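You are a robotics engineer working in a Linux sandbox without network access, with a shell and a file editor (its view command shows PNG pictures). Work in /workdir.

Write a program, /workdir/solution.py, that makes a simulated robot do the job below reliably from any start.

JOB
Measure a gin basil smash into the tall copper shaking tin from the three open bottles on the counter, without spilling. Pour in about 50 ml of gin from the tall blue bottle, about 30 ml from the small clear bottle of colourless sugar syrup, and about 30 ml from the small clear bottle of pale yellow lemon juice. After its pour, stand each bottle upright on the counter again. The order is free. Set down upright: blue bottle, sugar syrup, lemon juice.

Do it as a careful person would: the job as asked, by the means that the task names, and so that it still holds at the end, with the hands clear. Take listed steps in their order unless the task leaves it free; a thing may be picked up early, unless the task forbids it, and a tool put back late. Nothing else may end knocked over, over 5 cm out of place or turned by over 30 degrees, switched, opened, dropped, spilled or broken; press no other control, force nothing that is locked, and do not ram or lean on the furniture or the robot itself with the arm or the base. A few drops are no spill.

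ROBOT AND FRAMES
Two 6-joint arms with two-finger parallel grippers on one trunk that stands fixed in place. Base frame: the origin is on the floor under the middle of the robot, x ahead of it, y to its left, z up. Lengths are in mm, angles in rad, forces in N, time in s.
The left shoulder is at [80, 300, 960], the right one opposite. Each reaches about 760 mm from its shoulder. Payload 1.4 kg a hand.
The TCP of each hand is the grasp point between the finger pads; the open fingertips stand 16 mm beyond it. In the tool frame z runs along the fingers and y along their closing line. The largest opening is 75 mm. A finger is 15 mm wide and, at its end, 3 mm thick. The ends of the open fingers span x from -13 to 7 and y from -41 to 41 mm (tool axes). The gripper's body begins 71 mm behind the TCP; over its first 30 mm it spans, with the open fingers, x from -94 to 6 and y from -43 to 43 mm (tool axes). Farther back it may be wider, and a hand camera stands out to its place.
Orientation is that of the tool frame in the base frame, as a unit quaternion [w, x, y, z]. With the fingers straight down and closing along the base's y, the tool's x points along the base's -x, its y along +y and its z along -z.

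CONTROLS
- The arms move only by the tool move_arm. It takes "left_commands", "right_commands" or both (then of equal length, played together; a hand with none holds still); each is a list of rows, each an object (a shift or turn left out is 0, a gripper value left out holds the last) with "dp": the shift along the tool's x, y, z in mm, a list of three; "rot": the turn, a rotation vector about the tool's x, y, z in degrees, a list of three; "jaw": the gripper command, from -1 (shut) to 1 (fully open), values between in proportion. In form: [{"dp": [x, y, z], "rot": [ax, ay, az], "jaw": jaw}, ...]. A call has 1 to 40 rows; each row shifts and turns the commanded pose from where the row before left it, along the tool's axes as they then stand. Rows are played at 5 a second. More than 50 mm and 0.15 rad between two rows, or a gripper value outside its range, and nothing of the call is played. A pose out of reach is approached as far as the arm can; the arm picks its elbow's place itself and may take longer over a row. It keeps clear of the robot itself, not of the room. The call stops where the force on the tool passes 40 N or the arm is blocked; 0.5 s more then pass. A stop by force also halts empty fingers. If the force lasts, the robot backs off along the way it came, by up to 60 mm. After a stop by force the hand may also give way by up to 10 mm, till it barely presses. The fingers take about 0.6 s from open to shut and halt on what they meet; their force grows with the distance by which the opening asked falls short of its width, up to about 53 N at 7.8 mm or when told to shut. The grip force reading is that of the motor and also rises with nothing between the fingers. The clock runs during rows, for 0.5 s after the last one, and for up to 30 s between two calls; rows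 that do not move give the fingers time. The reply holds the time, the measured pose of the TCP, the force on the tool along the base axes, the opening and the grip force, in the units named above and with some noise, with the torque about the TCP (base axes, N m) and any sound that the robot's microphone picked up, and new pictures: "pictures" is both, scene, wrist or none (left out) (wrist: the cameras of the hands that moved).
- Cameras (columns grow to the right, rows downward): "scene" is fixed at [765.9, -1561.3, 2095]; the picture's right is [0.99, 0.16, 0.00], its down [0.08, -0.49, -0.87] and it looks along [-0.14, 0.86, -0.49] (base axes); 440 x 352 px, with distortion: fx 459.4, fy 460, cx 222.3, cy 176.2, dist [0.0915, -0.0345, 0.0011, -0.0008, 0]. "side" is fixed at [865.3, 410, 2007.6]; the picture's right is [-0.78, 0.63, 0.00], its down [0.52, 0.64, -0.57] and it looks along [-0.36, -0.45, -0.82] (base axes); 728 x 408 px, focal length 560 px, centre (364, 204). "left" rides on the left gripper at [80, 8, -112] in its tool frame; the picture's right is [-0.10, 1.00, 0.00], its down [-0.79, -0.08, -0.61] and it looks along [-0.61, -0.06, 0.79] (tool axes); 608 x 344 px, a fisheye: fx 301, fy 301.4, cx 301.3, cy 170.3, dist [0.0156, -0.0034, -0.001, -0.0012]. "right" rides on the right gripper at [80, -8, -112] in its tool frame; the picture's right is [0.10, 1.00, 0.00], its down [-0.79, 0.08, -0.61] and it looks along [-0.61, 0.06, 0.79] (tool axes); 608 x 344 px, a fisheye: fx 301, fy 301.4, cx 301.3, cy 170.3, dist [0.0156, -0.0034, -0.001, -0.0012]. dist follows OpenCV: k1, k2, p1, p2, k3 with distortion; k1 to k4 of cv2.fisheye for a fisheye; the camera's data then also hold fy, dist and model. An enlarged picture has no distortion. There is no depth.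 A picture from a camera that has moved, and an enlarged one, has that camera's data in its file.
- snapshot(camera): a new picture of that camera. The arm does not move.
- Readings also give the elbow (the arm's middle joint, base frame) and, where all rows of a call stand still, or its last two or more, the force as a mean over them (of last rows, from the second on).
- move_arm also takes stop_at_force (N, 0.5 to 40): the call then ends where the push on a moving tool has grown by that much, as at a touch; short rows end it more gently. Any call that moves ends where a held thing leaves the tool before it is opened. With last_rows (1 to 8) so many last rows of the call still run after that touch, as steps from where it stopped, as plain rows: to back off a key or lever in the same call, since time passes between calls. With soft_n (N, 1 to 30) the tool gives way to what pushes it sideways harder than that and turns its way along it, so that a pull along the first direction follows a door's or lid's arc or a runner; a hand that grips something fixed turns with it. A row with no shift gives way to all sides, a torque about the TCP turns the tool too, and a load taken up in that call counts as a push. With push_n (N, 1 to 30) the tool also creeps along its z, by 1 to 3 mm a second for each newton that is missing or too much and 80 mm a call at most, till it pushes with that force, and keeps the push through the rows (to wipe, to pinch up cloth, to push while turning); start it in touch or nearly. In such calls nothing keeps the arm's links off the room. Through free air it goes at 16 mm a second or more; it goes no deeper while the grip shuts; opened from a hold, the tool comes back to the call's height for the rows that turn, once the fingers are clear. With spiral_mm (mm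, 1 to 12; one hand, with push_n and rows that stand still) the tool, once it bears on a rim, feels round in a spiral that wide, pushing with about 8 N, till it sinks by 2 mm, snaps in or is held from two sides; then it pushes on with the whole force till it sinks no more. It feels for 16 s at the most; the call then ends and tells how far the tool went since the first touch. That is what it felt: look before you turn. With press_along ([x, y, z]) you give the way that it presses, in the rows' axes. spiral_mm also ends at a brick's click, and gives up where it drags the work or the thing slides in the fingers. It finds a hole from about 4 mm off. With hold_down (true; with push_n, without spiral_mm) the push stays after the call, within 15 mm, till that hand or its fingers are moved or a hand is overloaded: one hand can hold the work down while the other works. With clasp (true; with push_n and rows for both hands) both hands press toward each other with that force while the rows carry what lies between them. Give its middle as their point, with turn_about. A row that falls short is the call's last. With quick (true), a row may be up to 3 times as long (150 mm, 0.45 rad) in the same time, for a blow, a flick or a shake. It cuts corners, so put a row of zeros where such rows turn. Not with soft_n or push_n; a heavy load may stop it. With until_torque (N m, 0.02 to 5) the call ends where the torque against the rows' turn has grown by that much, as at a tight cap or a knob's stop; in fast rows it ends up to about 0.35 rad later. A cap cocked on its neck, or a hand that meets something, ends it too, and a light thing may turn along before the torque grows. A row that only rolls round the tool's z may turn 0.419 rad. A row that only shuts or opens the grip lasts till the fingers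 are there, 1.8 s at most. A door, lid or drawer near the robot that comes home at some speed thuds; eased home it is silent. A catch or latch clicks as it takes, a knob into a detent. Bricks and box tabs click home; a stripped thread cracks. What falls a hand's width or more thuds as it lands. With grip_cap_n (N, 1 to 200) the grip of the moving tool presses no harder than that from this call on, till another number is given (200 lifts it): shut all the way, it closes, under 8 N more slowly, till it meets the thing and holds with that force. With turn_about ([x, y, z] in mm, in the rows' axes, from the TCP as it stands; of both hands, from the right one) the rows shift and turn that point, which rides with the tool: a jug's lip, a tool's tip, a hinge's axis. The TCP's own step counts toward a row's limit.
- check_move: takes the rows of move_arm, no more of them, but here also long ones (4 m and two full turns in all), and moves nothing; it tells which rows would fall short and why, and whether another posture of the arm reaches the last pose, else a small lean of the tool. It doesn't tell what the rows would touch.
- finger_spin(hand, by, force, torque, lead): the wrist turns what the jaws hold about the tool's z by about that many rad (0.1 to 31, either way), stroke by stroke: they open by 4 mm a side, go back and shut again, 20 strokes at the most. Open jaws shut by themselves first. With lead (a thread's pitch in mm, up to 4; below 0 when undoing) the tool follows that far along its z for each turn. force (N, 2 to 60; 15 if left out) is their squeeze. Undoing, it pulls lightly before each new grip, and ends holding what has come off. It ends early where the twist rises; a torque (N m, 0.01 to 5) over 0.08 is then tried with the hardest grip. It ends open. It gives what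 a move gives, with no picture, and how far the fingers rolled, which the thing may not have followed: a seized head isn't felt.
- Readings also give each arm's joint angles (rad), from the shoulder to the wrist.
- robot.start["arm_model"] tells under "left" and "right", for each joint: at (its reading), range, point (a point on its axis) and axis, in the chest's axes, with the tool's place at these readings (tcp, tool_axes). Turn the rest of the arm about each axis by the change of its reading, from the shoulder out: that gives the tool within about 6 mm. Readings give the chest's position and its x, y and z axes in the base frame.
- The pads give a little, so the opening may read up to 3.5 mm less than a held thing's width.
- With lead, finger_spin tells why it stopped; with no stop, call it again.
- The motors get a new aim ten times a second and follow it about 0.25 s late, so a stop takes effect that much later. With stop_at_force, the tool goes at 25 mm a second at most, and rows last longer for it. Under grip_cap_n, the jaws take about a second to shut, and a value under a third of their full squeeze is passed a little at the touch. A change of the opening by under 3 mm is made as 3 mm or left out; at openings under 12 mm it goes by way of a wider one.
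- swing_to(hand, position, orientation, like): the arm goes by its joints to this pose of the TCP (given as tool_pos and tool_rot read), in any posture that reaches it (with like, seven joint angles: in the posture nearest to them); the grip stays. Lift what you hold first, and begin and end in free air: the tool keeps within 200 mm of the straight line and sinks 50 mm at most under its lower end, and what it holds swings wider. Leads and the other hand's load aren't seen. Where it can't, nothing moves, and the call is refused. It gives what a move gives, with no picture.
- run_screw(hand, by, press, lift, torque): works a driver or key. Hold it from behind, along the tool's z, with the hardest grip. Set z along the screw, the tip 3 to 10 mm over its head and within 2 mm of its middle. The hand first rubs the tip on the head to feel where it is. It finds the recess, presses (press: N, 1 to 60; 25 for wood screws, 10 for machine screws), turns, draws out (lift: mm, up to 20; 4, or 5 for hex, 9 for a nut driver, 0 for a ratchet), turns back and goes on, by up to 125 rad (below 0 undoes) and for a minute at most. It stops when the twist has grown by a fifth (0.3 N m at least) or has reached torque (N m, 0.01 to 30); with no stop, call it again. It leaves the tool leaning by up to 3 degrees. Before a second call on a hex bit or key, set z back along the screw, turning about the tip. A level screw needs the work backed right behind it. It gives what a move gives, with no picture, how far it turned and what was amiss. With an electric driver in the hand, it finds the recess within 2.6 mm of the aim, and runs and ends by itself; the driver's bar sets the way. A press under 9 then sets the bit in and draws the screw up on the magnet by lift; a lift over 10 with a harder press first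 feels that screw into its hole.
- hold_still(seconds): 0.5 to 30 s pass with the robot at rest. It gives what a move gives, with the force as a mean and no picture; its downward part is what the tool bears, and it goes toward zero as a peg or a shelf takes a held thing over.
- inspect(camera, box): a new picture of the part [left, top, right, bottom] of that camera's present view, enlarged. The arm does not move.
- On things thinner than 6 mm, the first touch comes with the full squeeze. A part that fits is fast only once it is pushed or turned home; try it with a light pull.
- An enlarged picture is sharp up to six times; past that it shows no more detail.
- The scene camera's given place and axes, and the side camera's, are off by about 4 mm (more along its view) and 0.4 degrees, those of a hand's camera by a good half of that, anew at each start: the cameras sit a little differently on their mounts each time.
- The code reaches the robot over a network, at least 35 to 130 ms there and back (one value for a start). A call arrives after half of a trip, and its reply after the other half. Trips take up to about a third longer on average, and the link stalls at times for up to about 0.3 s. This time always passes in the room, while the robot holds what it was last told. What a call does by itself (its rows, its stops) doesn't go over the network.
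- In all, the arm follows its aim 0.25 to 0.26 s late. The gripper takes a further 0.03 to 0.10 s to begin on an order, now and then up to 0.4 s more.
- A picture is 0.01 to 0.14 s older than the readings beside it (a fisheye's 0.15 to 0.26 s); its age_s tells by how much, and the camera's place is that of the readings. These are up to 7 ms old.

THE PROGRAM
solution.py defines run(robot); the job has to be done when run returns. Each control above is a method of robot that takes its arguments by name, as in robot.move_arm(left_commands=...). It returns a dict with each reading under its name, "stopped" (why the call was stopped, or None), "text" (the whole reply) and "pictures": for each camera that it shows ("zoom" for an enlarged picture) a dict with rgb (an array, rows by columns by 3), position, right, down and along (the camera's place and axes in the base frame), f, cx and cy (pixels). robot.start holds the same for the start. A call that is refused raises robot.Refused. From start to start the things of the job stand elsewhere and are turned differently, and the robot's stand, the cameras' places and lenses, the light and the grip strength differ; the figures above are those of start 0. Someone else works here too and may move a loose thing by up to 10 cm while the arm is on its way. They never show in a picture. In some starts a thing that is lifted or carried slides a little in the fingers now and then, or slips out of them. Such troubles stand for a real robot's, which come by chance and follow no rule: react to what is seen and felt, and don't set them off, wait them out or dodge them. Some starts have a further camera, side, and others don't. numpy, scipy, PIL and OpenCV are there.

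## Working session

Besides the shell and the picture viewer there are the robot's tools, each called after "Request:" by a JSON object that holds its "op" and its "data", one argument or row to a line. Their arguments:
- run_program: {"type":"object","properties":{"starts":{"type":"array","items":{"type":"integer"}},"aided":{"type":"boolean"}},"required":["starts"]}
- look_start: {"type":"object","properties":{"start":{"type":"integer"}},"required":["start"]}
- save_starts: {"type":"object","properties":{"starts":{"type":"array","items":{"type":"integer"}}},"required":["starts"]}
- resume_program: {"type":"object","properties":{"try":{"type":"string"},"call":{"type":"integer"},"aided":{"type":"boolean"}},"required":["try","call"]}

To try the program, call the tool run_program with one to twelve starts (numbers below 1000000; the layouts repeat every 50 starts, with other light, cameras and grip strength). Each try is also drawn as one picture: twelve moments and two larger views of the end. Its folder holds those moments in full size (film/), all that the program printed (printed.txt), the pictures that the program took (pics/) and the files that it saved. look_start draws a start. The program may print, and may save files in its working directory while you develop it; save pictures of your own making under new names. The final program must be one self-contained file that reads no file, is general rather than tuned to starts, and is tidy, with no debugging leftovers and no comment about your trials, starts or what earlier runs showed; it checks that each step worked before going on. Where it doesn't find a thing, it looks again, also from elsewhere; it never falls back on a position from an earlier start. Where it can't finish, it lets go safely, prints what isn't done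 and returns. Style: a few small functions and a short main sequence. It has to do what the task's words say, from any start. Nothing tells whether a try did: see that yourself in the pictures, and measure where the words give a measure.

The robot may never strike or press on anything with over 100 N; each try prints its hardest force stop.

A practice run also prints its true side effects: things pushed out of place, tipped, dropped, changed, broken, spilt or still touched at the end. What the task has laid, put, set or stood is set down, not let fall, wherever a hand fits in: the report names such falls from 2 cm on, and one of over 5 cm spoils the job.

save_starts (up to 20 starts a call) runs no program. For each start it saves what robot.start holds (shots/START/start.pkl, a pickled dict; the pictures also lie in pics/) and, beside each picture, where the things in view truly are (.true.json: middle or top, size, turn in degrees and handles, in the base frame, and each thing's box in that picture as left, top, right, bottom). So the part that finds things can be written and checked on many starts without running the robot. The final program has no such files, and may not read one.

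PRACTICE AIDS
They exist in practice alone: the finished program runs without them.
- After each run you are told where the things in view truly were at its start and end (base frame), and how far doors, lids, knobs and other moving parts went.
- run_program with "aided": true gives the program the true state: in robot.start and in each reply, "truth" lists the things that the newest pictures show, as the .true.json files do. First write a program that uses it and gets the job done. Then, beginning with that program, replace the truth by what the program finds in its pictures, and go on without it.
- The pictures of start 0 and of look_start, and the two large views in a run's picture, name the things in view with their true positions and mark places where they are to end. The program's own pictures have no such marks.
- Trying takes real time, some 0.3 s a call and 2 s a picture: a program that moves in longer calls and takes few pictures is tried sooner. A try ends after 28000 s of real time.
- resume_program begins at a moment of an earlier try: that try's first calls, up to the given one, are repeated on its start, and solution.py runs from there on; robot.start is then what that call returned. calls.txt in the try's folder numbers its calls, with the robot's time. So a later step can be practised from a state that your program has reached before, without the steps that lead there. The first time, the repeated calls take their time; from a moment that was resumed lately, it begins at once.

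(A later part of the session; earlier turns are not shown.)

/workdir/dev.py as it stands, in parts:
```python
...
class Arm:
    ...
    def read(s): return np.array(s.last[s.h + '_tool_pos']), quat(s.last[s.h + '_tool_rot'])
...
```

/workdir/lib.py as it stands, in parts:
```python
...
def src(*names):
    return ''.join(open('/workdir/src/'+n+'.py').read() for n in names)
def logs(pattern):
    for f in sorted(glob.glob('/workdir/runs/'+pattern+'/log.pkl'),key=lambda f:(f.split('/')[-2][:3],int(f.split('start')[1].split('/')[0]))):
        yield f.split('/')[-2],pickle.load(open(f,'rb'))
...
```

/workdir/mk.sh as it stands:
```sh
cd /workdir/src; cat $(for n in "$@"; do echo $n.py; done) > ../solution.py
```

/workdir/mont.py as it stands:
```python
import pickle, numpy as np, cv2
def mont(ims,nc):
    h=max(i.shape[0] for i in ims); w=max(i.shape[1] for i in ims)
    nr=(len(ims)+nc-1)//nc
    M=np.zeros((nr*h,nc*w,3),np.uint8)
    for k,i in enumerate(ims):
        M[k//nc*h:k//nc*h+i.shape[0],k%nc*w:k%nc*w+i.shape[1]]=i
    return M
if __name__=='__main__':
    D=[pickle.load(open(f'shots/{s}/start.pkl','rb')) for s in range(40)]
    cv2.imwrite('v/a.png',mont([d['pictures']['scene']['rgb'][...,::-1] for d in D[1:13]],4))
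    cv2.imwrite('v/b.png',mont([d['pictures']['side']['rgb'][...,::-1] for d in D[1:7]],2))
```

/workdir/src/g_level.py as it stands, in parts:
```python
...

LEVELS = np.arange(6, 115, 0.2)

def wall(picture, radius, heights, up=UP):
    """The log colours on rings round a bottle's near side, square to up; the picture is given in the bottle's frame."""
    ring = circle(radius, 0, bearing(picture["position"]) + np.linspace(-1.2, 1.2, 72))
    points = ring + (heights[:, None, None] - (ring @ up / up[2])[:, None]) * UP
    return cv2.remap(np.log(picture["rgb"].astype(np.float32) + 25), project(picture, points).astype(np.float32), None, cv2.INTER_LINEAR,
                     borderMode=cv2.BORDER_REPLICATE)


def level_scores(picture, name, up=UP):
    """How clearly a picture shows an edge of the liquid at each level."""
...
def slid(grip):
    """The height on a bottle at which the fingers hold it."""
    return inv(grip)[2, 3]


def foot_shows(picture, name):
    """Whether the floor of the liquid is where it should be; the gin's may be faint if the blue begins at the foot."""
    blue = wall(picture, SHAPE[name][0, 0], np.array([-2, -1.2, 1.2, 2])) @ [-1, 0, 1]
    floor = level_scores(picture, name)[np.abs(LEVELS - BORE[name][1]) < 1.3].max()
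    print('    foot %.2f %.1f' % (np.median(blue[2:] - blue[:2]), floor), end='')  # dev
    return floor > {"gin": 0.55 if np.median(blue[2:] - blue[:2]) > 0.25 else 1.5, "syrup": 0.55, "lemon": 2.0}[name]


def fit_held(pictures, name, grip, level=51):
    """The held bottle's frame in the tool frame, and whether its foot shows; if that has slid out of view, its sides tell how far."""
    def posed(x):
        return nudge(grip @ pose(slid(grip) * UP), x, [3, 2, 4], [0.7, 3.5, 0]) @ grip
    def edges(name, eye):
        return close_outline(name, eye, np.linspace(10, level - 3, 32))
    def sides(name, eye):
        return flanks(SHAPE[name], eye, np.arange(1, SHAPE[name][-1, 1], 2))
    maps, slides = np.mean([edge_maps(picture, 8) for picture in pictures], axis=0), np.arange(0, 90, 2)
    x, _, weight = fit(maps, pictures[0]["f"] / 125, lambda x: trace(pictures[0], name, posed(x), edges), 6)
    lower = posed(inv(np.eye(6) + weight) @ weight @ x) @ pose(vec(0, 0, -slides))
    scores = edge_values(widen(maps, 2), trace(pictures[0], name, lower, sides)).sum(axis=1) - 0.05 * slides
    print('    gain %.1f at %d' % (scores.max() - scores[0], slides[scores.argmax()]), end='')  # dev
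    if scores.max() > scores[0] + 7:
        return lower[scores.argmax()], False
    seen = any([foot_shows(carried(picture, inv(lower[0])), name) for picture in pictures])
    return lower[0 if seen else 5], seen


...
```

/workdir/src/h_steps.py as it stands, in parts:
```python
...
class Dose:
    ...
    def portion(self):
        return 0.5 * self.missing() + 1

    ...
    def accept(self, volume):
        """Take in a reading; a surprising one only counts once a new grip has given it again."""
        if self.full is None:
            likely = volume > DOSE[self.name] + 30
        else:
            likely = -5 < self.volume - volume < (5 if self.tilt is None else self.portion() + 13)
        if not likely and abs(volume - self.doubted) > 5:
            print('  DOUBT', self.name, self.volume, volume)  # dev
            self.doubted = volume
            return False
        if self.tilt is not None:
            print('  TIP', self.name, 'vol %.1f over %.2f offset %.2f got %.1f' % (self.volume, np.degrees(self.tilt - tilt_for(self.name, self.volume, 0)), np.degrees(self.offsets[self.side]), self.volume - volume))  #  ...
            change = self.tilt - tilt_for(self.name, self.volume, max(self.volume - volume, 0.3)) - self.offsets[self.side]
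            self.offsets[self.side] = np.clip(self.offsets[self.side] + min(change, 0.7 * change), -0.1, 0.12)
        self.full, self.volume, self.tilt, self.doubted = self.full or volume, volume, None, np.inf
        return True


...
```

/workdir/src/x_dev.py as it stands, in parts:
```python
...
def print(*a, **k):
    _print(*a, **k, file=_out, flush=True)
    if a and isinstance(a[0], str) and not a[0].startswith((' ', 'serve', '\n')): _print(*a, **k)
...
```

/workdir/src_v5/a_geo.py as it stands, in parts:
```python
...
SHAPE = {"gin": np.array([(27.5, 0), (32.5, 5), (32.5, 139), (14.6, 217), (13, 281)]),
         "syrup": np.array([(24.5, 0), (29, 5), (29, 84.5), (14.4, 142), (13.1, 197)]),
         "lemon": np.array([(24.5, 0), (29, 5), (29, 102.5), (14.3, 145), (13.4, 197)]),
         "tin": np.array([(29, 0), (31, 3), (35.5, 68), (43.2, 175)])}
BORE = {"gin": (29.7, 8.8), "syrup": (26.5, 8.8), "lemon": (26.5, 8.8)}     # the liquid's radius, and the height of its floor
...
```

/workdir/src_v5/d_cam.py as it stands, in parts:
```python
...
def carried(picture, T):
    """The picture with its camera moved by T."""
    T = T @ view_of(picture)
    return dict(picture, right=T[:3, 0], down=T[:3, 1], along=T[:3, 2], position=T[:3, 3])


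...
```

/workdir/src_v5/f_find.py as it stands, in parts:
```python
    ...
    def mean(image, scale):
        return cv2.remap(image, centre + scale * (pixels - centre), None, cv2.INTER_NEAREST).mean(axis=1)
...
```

```bash
cd /workdir; cat > t63.py <<'E'
from lib import *
R=pickle.load(open('t62.pkl','rb')); H=np.arange(-6,26,.2); norm=np.linalg.norm
def sc(w,name):
    step=np.gradient(cv2.GaussianBlur(w.astype(np.float32),(0,0),.7,sigmaY=2),axis=0)
    if name=='lemon': step=step@np.float32([[.2,1.5],[.2,1.5],[.2,-3]])
    along=norm(cv2.blur(step,(15,1)),axis=2)
    return ((along/np.sqrt(cv2.blur((step**2).sum(axis=2),(15,21))+2e-5))**3).mean(axis=1)
def at(s,h): return s[np.abs(H-h)<1.3].max()
np.set_printoptions(precision=2)
for name in ('gin','syrup','lemon'):
    print(name); F=[]
    for n,nm,t,sl,d,W in R:
        if nm!=name: continue
        S=[sc(w,name) for w in W]; f=[[at(s,h) for h in (0,8.8,17.6)] for s in S]; b=(W.astype(float)@[-1,0,1]); bl=[np.median((b[:,np.argmin(abs(H-h-1.6))]-b[:,np.argmin(abs(H-h+1.6))]),axis=1) for h in (0,8.8)]
        F.append(np.r_[sl,d,np.max(f,0),np.min(f,0),np.mean(f,0),np.max(bl,1)])
        if abs(d)>3.5: print('  ',n,'%.0f'%t,F[-1])
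    F=np.array(F); G=F[np.abs(F[:,1])<3]
    for lo,hi in ((0,60),(60,65),(65,80)):
        g=G[(G[:,0]>=lo)&(G[:,0]<hi)]
        print('  slid',lo,hi,len(g))
        for k,nm in ((8,'mean0'),(9,'mean8.8'),(10,'mean17.6'),(3,'max8.8'),(4,'max17.6'),(11,'blue0'),(12,'blue8.8')):
            print('     %-9s'%nm,np.percentile(g[:,k],[0,1,5,25,50,75,95,99,100]))
        print('     ratio good ',np.percentile(g[:,9]/g[:,8],[0,1,5,25,50]),' alias',np.percentile(g[:,10]/g[:,9],[50,75,95,99,100]))
E
python t63.py; cat /tmp/bash_jobs.1000/52b1f7103e75/stdout | cut -c1-260
```

```text
gin
   053_start74 110 [68.56  3.66  1.23  2.25  2.97  1.23  1.46  0.42  1.23  1.86  1.7   0.05  0.16]
   054_start88 988 [66.48  8.53  1.41  2.13  0.57  1.29  0.39  0.11  1.35  1.26  0.34  0.09  0.05]
   054_start88 1001 [66.52  8.67  1.85  2.21  0.56  1.46  0.58  0.13  1.66  1.39  0.35  0.06  0.03]
  slid 0 60 250
     mean0     [0.81 0.91 1.35 2.02 3.42 4.47 5.54 5.86 5.94]
     mean8.8   [1.03 1.11 1.31 3.33 3.78 4.31 5.6  5.95 6.29]
     mean17.6  [0.06 0.06 0.08 0.12 0.15 0.19 0.28 0.36 2.53]
     max8.8    [1.13 1.27 1.51 3.68 4.22 5.04 6.52 7.06 7.45]
     max17.6   [0.07 0.07 0.09 0.14 0.18 0.25 0.38 0.55 4.85]
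     blue0     [0.03 0.04 0.08 0.16 0.24 0.4  0.54 0.56 0.57]
     blue8.8   [-0.24 -0.06 -0.03  0.05  0.11  0.17  0.22  0.36  0.38]
     ratio good  [0.2  0.21 0.25 0.87 1.16]  alias [0.04 0.06 0.15 0.25 0.91]
  slid 60 65 62
     mean0     [0.67 0.72 1.16 1.7  2.2  2.9  3.74 4.38 5.1 ]
     mean8.8   [1.43 1.49 1.58 3.23 4.31 4.56 6.53 6.69 6.83]
     mean17.6  [0.06 0.07 0.09 0.12 0.16 0.21 0.48 2.34 2.51]
     max8.8    [2.03 2.33 2.89 4.07 4.65 4.99 6.94 7.27 7.48]
     max17.6   [0.07 0.08 0.1  0.14 0.18 0.27 0.72 4.48 4.78]
     blue0     [0.07 0.08 0.08 0.12 0.18 0.36 0.49 0.57 0.59]
     blue8.8   [-0.02 -0.02  0.01  0.05  0.13  0.16  0.19  0.28  0.41]
     ratio good  [0.3  0.35 0.44 1.53 1.99]  alias [0.04 0.07 0.14 0.86 1.04]
  slid 65 80 43
     mean0     [0.6  0.67 0.81 1.35 2.02 2.98 3.51 4.14 4.24]
     mean8.8   [1.49 1.49 1.66 2.16 3.05 3.84 4.85 5.93 6.02]
     mean17.6  [0.07 0.08 0.1  0.17 0.5  1.47 1.83 1.93 1.94]
     max8.8    [1.72 1.82 2.03 2.69 3.68 4.28 6.19 7.97 8.32]
     max17.6   [0.08 0.09 0.12 0.22 0.54 2.61 3.05 3.17 3.2 ]
     blue0     [0.01 0.01 0.02 0.08 0.25 0.28 0.41 0.59 0.62]
     blue8.8   [-0.07 -0.07 -0.03  0.09  0.14  0.19  0.22  0.23  0.23]
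     ratio good  [0.39 0.42 0.67 0.92 1.43]  alias [0.13 0.58 0.93 1.02 1.02]
syrup
   054_start86 392 [64.06  7.62  5.26  0.77  0.29  4.94  0.5   0.23  5.1   0.64  0.26 -0.02  0.01]
   054_start86 406 [64.15  7.66  4.76  0.72  0.3   4.53  0.52  0.24  4.65  0.62  0.27 -0.02  0.01]
   054_start86 431 [67.72  7.74  5.76  0.63  0.21  5.44  0.52  0.1   5.6   0.58  0.15 -0.02  0.  ]
   054_start86 444 [67.54  8.48  5.96  0.6   0.21  5.66  0.56  0.14  5.81  0.58  0.17 -0.01  0.01]
   054_start86 740 [62.63  6.39  3.48  0.79  0.16  1.48  0.28  0.1   2.48  0.53  0.13 -0.01  0.01]
   054_start86 754 [62.76  5.85  3.35  0.7   0.18  1.12  0.6   0.15  2.23  0.65  0.17 -0.    0.01]
  slid 0 60 230
     mean0     [0.37 0.38 0.52 1.45 3.47 5.79 6.92 7.23 7.32]
     mean8.8   [0.58 0.6  0.77 2.88 6.73 8.08 9.02 9.41 9.57]
     mean17.6  [0.05 0.06 0.07 0.1  0.14 0.18 0.27 0.33 0.35]
     max8.8    [ 0.61  0.66  0.95  3.29  7.59  9.31 10.97 11.25 11.6 ]
     max17.6   [0.06 0.06 0.08 0.13 0.17 0.24 0.37 0.47 0.52]
     blue0     [-0.1  -0.09 -0.03 -0.    0.    0.01  0.04  0.05  0.07]
     blue8.8   [-0.05 -0.04 -0.04 -0.02 -0.01 -0.01  0.01  0.02  0.09]
     ratio good  [0.54 0.7  0.98 1.23 1.49]  alias [0.02 0.07 0.27 0.35 0.39]
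  slid 60 65 54
     mean0     [0.72 0.77 0.85 1.18 1.77 2.06 3.21 3.91 4.06]
     mean8.8   [0.91 0.96 1.06 1.58 2.34 7.55 8.21 8.54 8.6 ]
     mean17.6  [0.08 0.08 0.09 0.16 0.2  0.35 0.93 1.32 1.41]
     max8.8    [1.02 1.03 1.14 1.82 3.1  8.11 9.41 9.63 9.76]
     max17.6   [0.09 0.1  0.11 0.19 0.25 0.44 1.33 1.82 1.91]
     blue0     [-0.02 -0.02 -0.01  0.01  0.02  0.03  0.04  0.05  0.05]
     blue8.8   [-0.06 -0.06 -0.05 -0.02 -0.01  0.02  0.03  0.1   0.11]
     ratio good  [0.48 0.48 0.5  0.96 1.48]  alias [0.11 0.17 0.22 0.26 0.28]
  slid 65 80 30
     mean0     [0.09 0.11 0.29 0.86 1.43 2.64 4.04 4.52 4.7 ]
     mean8.8   [1.7  1.74 1.94 2.69 3.95 6.98 7.63 7.77 7.82]
     mean17.6  [0.09 0.1  0.12 0.19 0.38 0.81 1.09 1.15 1.16]
     max8.8    [ 2.61  2.7   2.99  3.66  6.    7.83  8.89  9.78 10.07]
     max17.6   [0.1  0.1  0.12 0.22 0.45 1.23 1.5  1.6  1.61]
     blue0     [-0.01 -0.01 -0.01  0.    0.01  0.01  0.02  0.02  0.02]
     blue8.8   [-0.03 -0.03 -0.02 -0.01 -0.    0.01  0.03  0.07  0.07]
     ratio good  [0.36 0.4  0.51 1.43 2.83]  alias [0.11 0.15 0.4  0.5  0.51]
lemon
   054_start87 921 [66.24 -4.03  1.1   7.35  4.73  0.38  0.75  0.1   0.74  4.05  2.41  0.    0.  ]
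   054_start89 565 [61.86  3.67  1.26  5.46  0.73  0.11  0.29  0.21  0.68  2.88  0.47  0.04  0.  ]
  slid 0 60 256
     mean0     [0.35 0.39 0.55 0.83 1.03 1.66 2.29 3.33 3.66]
     mean8.8   [2.71 3.37 4.07 5.78 6.31 6.89 8.54 8.93 9.16]
     mean17.6  [0.04 0.05 0.07 0.12 0.18 0.24 0.5  0.64 0.79]
     max8.8    [4.22 4.42 4.97 6.07 6.72 7.49 8.78 9.12 9.38]
     max17.6   [0.05 0.07 0.09 0.15 0.24 0.34 0.58 0.82 1.12]
     blue0     [-0.04 -0.03 -0.02 -0.    0.01  0.02  0.14  0.2   0.23]
     blue8.8   [-0.38 -0.35 -0.32 -0.3  -0.29 -0.28 -0.25 -0.23 -0.  ]
     ratio good  [1.81 1.98 2.78 3.89 5.55]  alias [0.03 0.04 0.08 0.1  0.21]
  slid 60 65 59
     mean0     [0.81 0.83 0.97 1.22 1.71 2.14 3.07 3.24 3.35]
     mean8.8   [1.96 2.78 5.02 5.87 6.14 7.24 7.91 8.41 8.44]
     mean17.6  [0.06 0.06 0.07 0.13 0.2  0.34 0.99 1.13 1.15]
     max8.8    [3.59 4.59 5.41 6.12 6.49 7.36 8.15 8.55 8.62]
     max17.6   [0.07 0.07 0.08 0.15 0.28 0.49 1.52 2.09 2.14]
     blue0     [-0.04 -0.03 -0.03 -0.    0.01  0.02  0.04  0.09  0.1 ]
     blue8.8   [-0.32 -0.32 -0.31 -0.3  -0.28 -0.26 -0.1  -0.01  0.02]
     ratio good  [1.37 1.5  1.64 2.99 4.03]  alias [0.03 0.06 0.18 0.19 0.19]
  slid 65 80 32
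     mean0     [0.05 0.1  0.23 0.5  0.66 1.09 2.09 2.59 2.6 ]
     mean8.8   [3.6  3.74 4.22 5.13 6.21 7.04 7.97 8.14 8.2 ]
     mean17.6  [0.07 0.08 0.1  0.13 0.24 0.64 1.09 1.21 1.22]
     max8.8    [3.87 3.95 4.6  5.84 6.88 7.3  8.58 8.68 8.7 ]
     max17.6   [0.07 0.09 0.12 0.18 0.33 0.81 1.55 1.65 1.67]
     blue0     [-0.04 -0.03 -0.01  0.    0.    0.02  0.02  0.03  0.03]
     blue8.8   [-0.32 -0.32 -0.3  -0.28 -0.26 -0.23 -0.09 -0.08 -0.08]
     ratio good  [2.17 2.18 2.81 5.28 9.59]  alias [0.05 0.11 0.19 0.24 0.25]
```

```bash
cd /workdir; cat > t63b.py <<'E'
exec(open('t63.py').read().split("for name in")[0])
for name in ('gin','syrup','lemon'):
    print(name); F=[]
    for n,nm,t,sl,d,W in R:
        if nm!=name: continue
        S=np.array([sc(w,name) for w in W]); m=S.min(0); g=np.sqrt(S.prod(0)); b=(W.astype(float)@[-1,0,1]); bl=[np.median((b[:,np.argmin(abs(H-h-1.6))]-b[:,np.argmin(abs(H-h+1.6))]),axis=1) for h in (0,8.8)]
        F.append(np.r_[sl,d,[at(m,h) for h in (0,8.8,17.6)],[at(g,h) for h in (0,8.8,17.6)],np.max(bl,1)])
        if abs(d)>3.5 or F[-1][3]<.6 and name!='syrup': print('  ',n,'%.0f'%t,F[-1])
    F=np.array(F); g=F[np.abs(F[:,1])<3]
    for k,nm in ((3,'min8.8'),(4,'min17.6'),(6,'geo8.8'),(7,'geo17.6')):
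        print('     %-9s'%nm,np.percentile(g[:,k],[0,1,2,5,10,25,50,75,95,99,100]))
    print('     min ratio good ',np.percentile(g[:,3]/g[:,2],[0,1,2,5,25,50]),' alias',np.percentile(g[:,4]/g[:,3],[50,75,95,99,100]))
    print('     geo ratio good ',np.percentile(g[:,6]/g[:,5],[0,1,2,5,25,50]),' alias',np.percentile(g[:,7]/g[:,6],[50,75,95,99,100]))
    if name=='gin':
        for lo,hi in((0,.25),(.25,1)):
            h=g[(g[:,8]>lo)&(g[:,8]<hi)]; print('   blue',lo,len(h),np.percentile(h[:,3],[0,1,2,5,10]),np.percentile(h[:,6],[0,1,2,5,10]))
E
python t63b.py; cat /tmp/bash_jobs.1000/52b1f7103e75/stdout | cut -c1-260
```

```text
gin
   053_start74 110 [68.56  3.66  1.23  1.46  0.42  1.23  1.81  1.12  0.05  0.16]
   053_start74 307 [59.66  1.85  0.5   0.42  0.12  0.73  0.76  0.15  0.55  0.05]
   053_start74 417 [59.26 -0.2   1.71  0.46  0.1   2.57  0.57  0.14  0.3   0.  ]
   053_start74 452 [59.31 -0.07  1.78  0.36  0.09  2.44  0.64  0.12  0.27  0.  ]
   053_start75 234 [65.65  1.01  0.44  0.13  0.12  0.65  0.57  0.15  0.24  0.01]
   053_start79 89 [54.81  1.03  4.59  0.38  0.11  4.68  0.64  0.18  0.33  0.  ]
   053_start79 101 [55.13  0.35  2.49  0.51  0.12  3.4   0.6   0.16  0.31 -0.01]
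   053_start79 124 [54.8   0.39  5.28  0.52  0.29  5.32  0.77  0.31  0.33 -0.  ]
   053_start79 137 [55.03  0.    2.91  0.53  0.13  3.71  0.57  0.15  0.31 -0.01]
   053_start79 160 [54.79 -0.    4.15  0.56  0.08  4.68  0.85  0.14  0.32 -0.02]
   053_start79 174 [54.96 -0.26  2.7   0.59  0.09  3.02  0.86  0.21  0.31 -0.01]
   053_start79 247 [55.17 -0.02  3.95  0.46  0.13  4.47  0.61  0.2   0.3   0.  ]
   053_start81 275 [64.42  2.55  0.57  0.3   0.19  0.7   0.87  0.22  0.13  0.06]
   053_start81 358 [61.16  2.98  0.26  0.25  0.08  0.7   0.89  0.09  0.12  0.04]
   054_start86 272 [65.11 -3.35  0.29  0.46  0.11  0.31  1.05  0.15  0.04  0.17]
   054_start88 516 [62.86 -2.93  0.49  0.41  0.16  0.7   0.7   0.58  0.59  0.41]
   054_start88 750 [59.91 -1.46  1.01  0.2   0.16  1.95  0.79  0.57  0.41  0.05]
   054_start88 988 [66.48  8.53  1.29  0.39  0.11  1.29  0.82  0.22  0.09  0.05]
   054_start88 1001 [66.52  8.67  1.46  0.58  0.13  1.46  1.09  0.19  0.06  0.03]
   054_start88 1251 [64.54  2.99  0.35  0.14  0.12  0.53  0.65  0.14  0.32  0.12]
   054_start89 343 [67.56 -0.85  0.46  0.57  0.75  0.67  0.91  1.17  0.04  0.19]
   054_start105 169 [55.11  0.12  0.73  0.51  0.08  0.76  0.66  0.09  0.24  0.11]
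   054_start106 89 [62.11  1.18  2.62  0.6   0.07  3.07  0.95  0.08  0.36  0.01]
   054_start106 104 [62.41  0.32  3.15  0.46  0.07  3.21  0.92  0.09  0.36  0.01]
   054_start106 129 [62.36  0.42  3.7   0.31  0.13  3.7   0.89  0.14  0.34  0.01]
   054_start106 143 [62.48  0.33  3.04  0.41  0.08  3.32  0.94  0.1   0.35  0.01]
   054_start107 235 [59.26  1.22  0.25  0.1   0.11  0.82  0.64  0.14  0.12  0.16]
   054_start124 342 [66.93  3.41  0.98  0.34  0.08  1.74  0.7   0.12  0.13  0.16]
     min8.8    [0.1  0.23 0.36 0.53 0.81 1.66 2.86 3.47 4.67 5.74 6.08]
     min17.6   [0.03 0.04 0.04 0.04 0.05 0.07 0.09 0.12 0.33 0.66 0.88]
     geo8.8    [0.57 0.61 0.64 0.87 1.1  2.07 3.23 3.81 5.25 5.99 6.54]
     geo17.6   [0.04 0.05 0.05 0.06 0.07 0.09 0.11 0.15 0.57 1.24 1.61]
     min ratio good  [0.08 0.13 0.15 0.19 0.81 1.34]  alias [0.03 0.07 0.33 0.81 1.34]
     geo ratio good  [0.14 0.16 0.18 0.25 0.88 1.32]  alias [0.04 0.07 0.3  0.76 1.29]
   blue 0 192 [0.1  0.24 0.47 1.09 1.63] [0.57 0.66 0.89 1.39 1.88]
   blue 0.25 162 [0.14 0.27 0.36 0.46 0.6 ] [0.57 0.59 0.62 0.76 0.92]
syrup
   054_start86 392 [64.06  7.62  4.94  0.47  0.09  5.1   0.55  0.13 -0.02  0.01]
   054_start86 406 [64.15  7.66  4.53  0.45  0.09  4.65  0.49  0.14 -0.02  0.01]
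   054_start86 431 [67.72  7.74  5.44  0.47  0.1   5.6   0.54  0.13 -0.02  0.  ]
   054_start86 444 [67.54  8.48  4.82  0.42  0.1   5.36  0.46  0.13 -0.01  0.01]
   054_start86 740 [62.63  6.39  1.33  0.25  0.1   1.64  0.34  0.12 -0.01  0.01]
   054_start86 754 [62.76  5.85  1.1   0.23  0.08  1.82  0.4   0.1  -0.    0.01]
     min8.8    [0.15 0.27 0.31 0.41 0.55 1.4  3.53 5.71 7.16 7.7  8.22]
     min17.6   [0.02 0.03 0.03 0.03 0.04 0.06 0.08 0.12 0.3  0.75 0.9 ]
     geo8.8    [0.31 0.45 0.51 0.6  0.71 1.74 4.53 6.55 8.18 8.89 9.3 ]
     geo17.6   [0.04 0.04 0.05 0.05 0.06 0.08 0.11 0.16 0.44 1.   1.32]
     min ratio good  [0.08 0.15 0.27 0.54 1.18 1.63]  alias [0.02 0.1  0.32 0.45 1.2 ]
     geo ratio good  [0.23 0.26 0.43 0.6  1.2  1.63]  alias [0.03 0.12 0.27 0.5  0.6 ]
lemon
   054_start87 921 [66.24 -4.03  0.16  0.41  0.09  0.4   1.73  0.47  0.    0.  ]
   054_start89 433 [55.84 -0.44  0.45  0.12  0.28  0.6   0.6   0.48  0.01 -0.02]
   054_start89 565 [61.86  3.67  0.11  0.29  0.14  0.31  0.77  0.32  0.04  0.  ]
   054_start89 668 [60.37 -2.76  0.86  0.51  0.16  1.25  1.77  0.35  0.1  -0.03]
   054_start107 941 [54.27  2.84  0.11  0.03  0.04  0.16  0.42  0.13  0.01 -0.  ]
   054_start124 588 [61.75 -1.36  0.32  0.32  0.05  0.85  1.06  0.12  0.08  0.02]
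     min8.8    [0.03 0.92 1.47 2.46 2.82 4.11 5.06 5.77 6.84 7.71 8.76]
     min17.6   [0.02 0.02 0.03 0.03 0.04 0.06 0.09 0.13 0.4  0.59 1.14]
     geo8.8    [0.42 1.67 2.2  3.23 3.68 4.62 5.56 6.19 7.19 7.97 8.9 ]
     geo17.6   [0.03 0.04 0.04 0.05 0.06 0.09 0.12 0.19 0.5  0.62 1.22]
     min ratio good  [0.27 1.23 1.68 2.59 5.03 7.47]  alias [0.02 0.03 0.1  0.22 2.28]
     geo ratio good  [1.01 1.63 1.78 2.52 4.34 6.38]  alias [0.02 0.04 0.11 0.21 0.79]
```

```bash
cd /workdir; python - <<'E'
p='src/g_level.py'; s=open(p).read()
def rep(a,b):
    global s
    assert s.count(a)==1,a
    s=s.replace(a,b)
old=s[s.index("def foot_shows"):s.index("def fit_held")]
rep(old,'''def foot_shows(views, name):
    """Whether the floor of the liquid is where it should be, and has not been taken for the foot.
    The gin's may be faint if the blue begins at the foot."""
    blues = np.array([wall(view, SHAPE[name][0, 0], np.array([-2, -1.2, 1.2, 2])) @ [-1, 0, 1] for view in views])
    blue = np.median(blues[:, 2:] - blues[:, :2], axis=(1, 2)).max()
    scores = np.array([level_scores(view, name) for view in views])
    foot, floor = (scores[:, np.abs(LEVELS - height) < 1.3].max(axis=1).mean() for height in (0, BORE[name][1]))
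    print('    foot %.2f %.1f %.1f' % (blue, foot, floor), end='')  # dev
    return floor > {"gin": 0.55 if blue > 0.25 else 1.45, "syrup": max(0.4 * foot, 0.45), "lemon": 1.5}[name]


''')
rep("any([foot_shows(carried(picture, inv(lower[0])), name) for picture in pictures])","foot_shows([carried(picture, inv(lower[0])) for picture in pictures], name)")
rep("np.arange(6, 115, 0.2)","np.arange(-4, 115, 0.2)")
open(p,'w').write(s)
p='src/h_steps.py'; s=open(p).read()
rep("self.portion() + 13","self.portion() + 9")
open(p,'w').write(s)
E
cat > t64.py <<'E'
from lib import *
cv2.setNumThreads(1)
code=src('a_geo','b_plan','d_cam','e_fit','g_level'); code='\n'.join(l for l in code.split('\n') if not l.endswith('# dev')); exec(code)
D={(r[0],round(r[2],1)):r[4] for r in pickle.load(open('t62.pkl','rb'))}
for n,L in list(logs('053*'))+list(logs('054*')):
    for e in L:
        if e['tag']=='level' and not foot_shows([carried(p,inv(e['grip'])) for p in e['pictures']],e['name']): print(n,e['name'],round(e['t']),'slid %.0f d %.1f'%(slid(e['grip']),D[n,round(e['t'],1)]))
E
python t64.py; cat /tmp/bash_jobs.1000/52b1f7103e75/stdout | cut -c1-260
```

```text
054_start86 syrup 392 slid 64 d 7.6
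054_start86 syrup 406 slid 64 d 7.7
054_start86 syrup 431 slid 68 d 7.7
054_start86 syrup 444 slid 68 d 8.5
054_start86 syrup 740 slid 63 d 6.4
054_start86 syrup 754 slid 63 d 5.9
054_start86 syrup 979 slid 67 d 0.0
054_start88 gin 988 slid 66 d 8.5
054_start88 gin 1001 slid 67 d 8.7
```

```bash
cd /workdir; cat /tmp/bash_jobs.1000/52b1f7103e75/std* | cut -c1-260
```

```text
real	19m29.094s
user	33m12.555s
sys	2m0.729s
0 0s hindered []
1 47s |Gr18 r30 s0|Ll19 r29 s0|Sr19 r29 s0 []
2 24s |Gl18 r30 s0|Sl19 r29 s0|Ll19 r27 s40 []
3 131s |Gl18 r30 s0|Gl18 r30 s0|Sr19 r29 s0|Sr19 r29 s30|Sr19 r29 s30|Ll19 r29 s0 []
4 155s |Gr18 r30 s0|Gr18 r30 s0|Sr19 r28 s15|Sr19 r25 s10|Sr19 r26 s10|Sr19 r29 s30|Ll19 r25 s-10 [('face', 'syrup', 'right', 5, 5), ('carry', 'syrup', 'right', -11, -11), ('put', 'syrup', 'right', -11, -11), ('face', 'syrup', 'right', 5, 5), ('carry', 'syrup'
5 38s |Gr18 r30 s0|Ll19 r29 s0|Sl19 r26 s40|Sl19 r27 s40 [('carry', 'lemon', 'left', -11, -11), ('put', 'lemon', 'left', -11, -11)]
6 23s |Gl18 r30 s0|Sr16 r29 s0|Sr16 r29 s0|Ll-25 r29 s-10|Lr16 r29 s0 [('put', 'lemon', 'left', -11, -11)]
7 78s |Gl18 r30 s0|Gl18 r30 s0|Ll19 r25 s-25|Sr19 r29 s0|Sr19 r29 s30 [('carry', 'lemon', 'left', -11, -11), ('put', 'lemon', 'left', -11, -11)]
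8 24s |Gr18 r30 s0|Ll16 r26 s-35|Sr11 r29 s0|Sl16 r29 s5 [('carry', 'syrup', 'right', -11, -11)]
9 28s |Gl18 r30 s0|Ll19 r25 s-25|Sl17 r29 s0|Sl17 r29 s0|Sl17 r29 s30 [('carry', 'lemon', 'left', -11, -11), ('put', 'lemon', 'left', -11, -11)]
10 96s |Gl18 r27 s25|Ll19 r29 s0|Sr19 r25 s15|Sr19 r29 s0|Sr19 r29 s30 [('carry', 'lemon', 'left', -11, -11), ('put', 'lemon', 'left', -11, -11)]
11 69s |Gr18 r30 s0|Gr18 r30 s0|Ll19 r29 s0|Sr19 r29 s0 []
12 36s |Gl18 r30 s0|Gl18 r30 s0|Ll11 r29 s0|Sl11 r28 s-15|Sl11 r29 s0|Sl11 r29 s30 [('carry', 'lemon', 'left', -11, -11), ('put', 'lemon', 'left', -11, -11), ('carry', 'syrup', 'left', -11, -11)]
13 121s |Gl18 r30 s0|Gl18 r29 s0|Gl18 r28 s0|Gl18 r30 s0|Ll19 r29 s0|Sr19 r25 s40 [('carry', 'syrup', 'right', -11, -11), ('put', 'syrup', 'right', -11, -11)]
14 14s |Gr18 r30 s0|Sr11 r29 s0|Ll-18 r27 s0 [('put', 'gin', 'right', -5, -5)]
15 98s |Gl18 r30 s0|Gl18 r30 s0|Gl18 r30 s0|Sr19 r29 s0|Sr19 r29 s0|Lr19 r29 s0 []
16 48s |Gr17 r28 s-5|Sr19 r29 s-10|Sr19 r29 s30|Sr19 r29 s30|Ll12 r29 s0 [('carry', 'lemon', 'left', -11, -11), ('put', 'lemon', 'left', -11, -11)]
17 38s |Gl18 r30 s0|Sr19 r25 s15|Ll18 r29 s0 [('face', 'syrup', 'right', -1, -1), ('carry', 'syrup', 'right', -11, -11), ('put', 'syrup', 'right', -11, -11), ('rest', 'lemon', 'right', -1, -1), ('face', 'lemon', 'left', 5, 5), ('carry', 'lemon', 'left', -11, -
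18 89s |Gr18 r30 s0|Ll19 r29 s0|Ll19 r29 s30|Ll19 r29 s0|Ll19 r29 s30|Sr19 r29 s0 [('carry', 'syrup', 'right', -11, -11), ('put', 'syrup', 'right', -11, -11)]
19 8s |Gr18 r30 s0|Ll12 r29 s0|Sr-25 r25 s15|Sl12 r29 s0 [('carry', 'lemon', 'left', -11, -11), ('put', 'lemon', 'left', -11, -11), ('face', 'syrup', 'right', 4, 4), ('put', 'syrup', 'right', -11, -11)]
20 65s |Gl18 r30 s0|Gl18 r30 s0|Sr19 r29 s0|Ll14 r29 s0 [('carry', 'lemon', 'left', -11, -11), ('put', 'lemon', 'left', -11, -11)]
21 65s |Gl18 r30 s-20|Gl18 r30 s0|Gl18 r30 s0|Gl18 r30 s0|Ll19 r29 s0|Sl19 r25 s-5 [('carry', 'syrup', 'left', 3, 3), ('put', 'syrup', 'left', -11, -11)]
22 28s |Gl18 r30 s0|Sr20 r29 s0|Ll19 r29 s0 []
23 76s |Gr18 r30 s0|Gr18 r30 s0|Sr19 r25 s45|Ll16 r29 s0|Lr19 r29 s15 [('face', 'syrup', 'right', 6, 6), ('carry', 'syrup', 'right', -11, -11), ('carry', 'lemon', 'left', -11, -11)]
24 60s |Gl18 r30 s0|Gl18 r30 s0|Gl18 r30 s0|Gl18 r30 s0|Sr20 r29 s0|Ll16 r29 s0 []
25 76s |Gr18 r30 s0|Ll19 r29 s0|Ll19 r29 s0|Sr18 r18 s55|Sr20 r29 s30 [('carry', 'lemon', 'left', -11, -11), ('put', 'lemon', 'left', -11, -11), ('carry', 'lemon', 'left', -11, -11), ('put', 'lemon', 'left', -11, -11), ('face', 'syrup', 'right', 7, 7), ('carry
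26 42s |Gl18 r30 s0|Ll19 r26 s5|Sr17 r29 s40 [('face', 'syrup', 'right', -1, -1), ('carry', 'syrup', 'right', -11, -11), ('put', 'syrup', 'right', -11, -11)]
27 33s |Gr18 r30 s0|Sr19 r29 s0|Ll11 r28 s-20 [('put', 'lemon', 'left', 7, 7)]
28 60s |Gr18 r30 s0|Ll19 r29 s0|Ll19 r29 s0|Ll19 r29 s0|Sr18 r29 s0 [('put', 'lemon', 'left', 7, 7)]
29 52s |Gl18 r30 s0|Sr19 r29 s0|Sr19 r29 s30|Sr19 r29 s30|Ll11 r29 s0|Ll11 r29 s0 []
30 51s |Gr18 r30 s0|Sr19 r29 s0|Sr19 r29 s30|Ll16 r29 s0|Ll16 r29 s30 [('carry', 'syrup', 'right', -11, -11)]
31 93s |Gl18 r30 s0|Gl18 r30 s0|Gl18 r30 s0|Sr19 r29 s0|Ll16 r29 s0|Ll16 r29 s0 [('carry', 'syrup', 'right', -11, -11), ('put', 'syrup', 'right', -11, -11), ('carry', 'lemon', 'left', 2, 2), ('put', 'lemon', 'left', -11, -11), ('carry', 'lemon', 'left', 1, 1),
32 22s |Gr18 r30 s0|Gr18 r30 s0|Sr12 r29 s0|Ll11 r29 s0 [('carry', 'lemon', 'left', -11, -11), ('put', 'lemon', 'left', -11, -11)]
33 13s |Gr18 r30 s0|Sr16 r29 s0|Ll-25 r29 s0|Lr16 r24 s-5|Lr16 r29 s0 [('carry', 'lemon', 'right', -100, -100)]
34 71s |Gr18 r30 s-10|Sr19 r29 s0|Sr19 r29 s30|Sr19 r29 s0|Sr19 r29 s0|Sr19 r29 s30|Lr19 r29 s0 [('carry', 'lemon', 'right', -7, -7), ('put', 'lemon', 'right', -11, -11)]
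35 76s |Gr16 r30 s0|Gr16 r25 s20|Gr16 r27 s15|Sr19 r29 s0|Ll16 r29 s0 []
36 43s |Gl18 r30 s0|Sr19 r29 s0|Ll19 r29 s0 [('carry', 'syrup', 'right', -11, -11), ('put', 'syrup', 'right', -11, -11), ('face', 'lemon', 'left', 6, 6), ('carry', 'lemon', 'left', -11, -11), ('put', 'lemon', 'left', -11, -11)]
37 79s |Gl18 r24 s30|Ll19 r29 s0|Ll19 r29 s30|Ll19 r29 s30|Ll19 r29 s30|Sr19 r29 s0 []
38 39s |Gr18 r30 s0|Lr19 r29 s0|Lr19 r29 s30|Sr19 r29 s0|Sr19 r29 s0 []
39 68s |Gr18 r30 s0|Gr18 r30 s0|Gr18 r30 s0|Ll19 r29 s0|Ll19 r29 s0|Ll19 r29 s0|Sr-21 r27 s0 [('carry', 'lemon', 'left', 6, 6), ('put', 'lemon', 'left', -11, -11), ('put', 'lemon', 'left', -11, -11), ('put', 'lemon', 'left', -9, -9)]
routes 619 serves 189
```

```bash
cd /workdir; ls; wc -l src/*; cat final.sh dev.sh
```

```text
__pycache__
cal.pkl
dev.py
dev.sh
dev.txt
ev.pkl
fake.py
final.sh
grid.py
lay.py
lib.py
mk.sh
mont.py
pics
reg.pkl
runs
shots
show.py
sol_dev.py
solution.py
src
src_v1
src_v2
src_v3
src_v4
src_v5
start0
t1.py
t10.py
t11.py
t12.py
t13.pkl
t13.py
t14.py
t15.pkl
t15.py
t16.py
t17.pkl
t17.py
t18.py
t19.py
t19.txt
t2.py
t20.py
t21.py
t22.py
t23.pkl
t23.py
t24.py
t25.py
t26.pkl
t26.py
t27.py
t28.py
t29.py
t3.py
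t30.py
t31.py
t32.py
t33.py
t34.py
t35.py
t36.pkl
t36.py
t37.py
t38.py
t39.pkl
t39.py
t4.py
t40.py
t41.py
t42.py
t42_both_4.pkl
t42_close_outline_0.pkl
t42_close_outline_4.pkl
t43.py
t44.pkl
t44.py
t45.py
t46.py
t47.py
t48.py
t49.pkl
t49.py
t5.py
t50.py
t51.pkl
t51.py
t52.py
t53.py
t54.pkl
t54.py
t55.py
t56.py
t57.py
t58.py
t59.py
t6.py
t60.py
t60_old.pkl
t61.pkl
t61.py
t62.pkl
t62.py
t63.py
t63b.py
t64.py
t7.py
t8.py
t9.py
t_plan.py
tab.py
tips.py
tt.py
v
  145 src/a_geo.py
  181 src/b_plan.py
   38 src/d_cam.py
  104 src/e_fit.py
   54 src/f_belief.py
  106 src/f_find.py
  128 src/g_hand.py
   97 src/g_level.py
  278 src/h_steps.py
   33 src/x_cal.py
   18 src/x_collect.py
   35 src/x_dev.py
   23 src/x_dev0.py
   24 src/x_main.py
   74 src/x_pour.py
   49 src/x_probe.py
   15 src/x_t.py
 1402 total
cd /workdir; sh mk.sh a_geo b_plan d_cam e_fit f_belief f_find g_hand g_level h_steps; grep -v '# dev$' solution.py > s.tmp; mv s.tmp solution.py
cd /workdir; sh mk.sh a_geo b_plan d_cam e_fit f_belief f_find g_hand g_level h_steps x_dev
```

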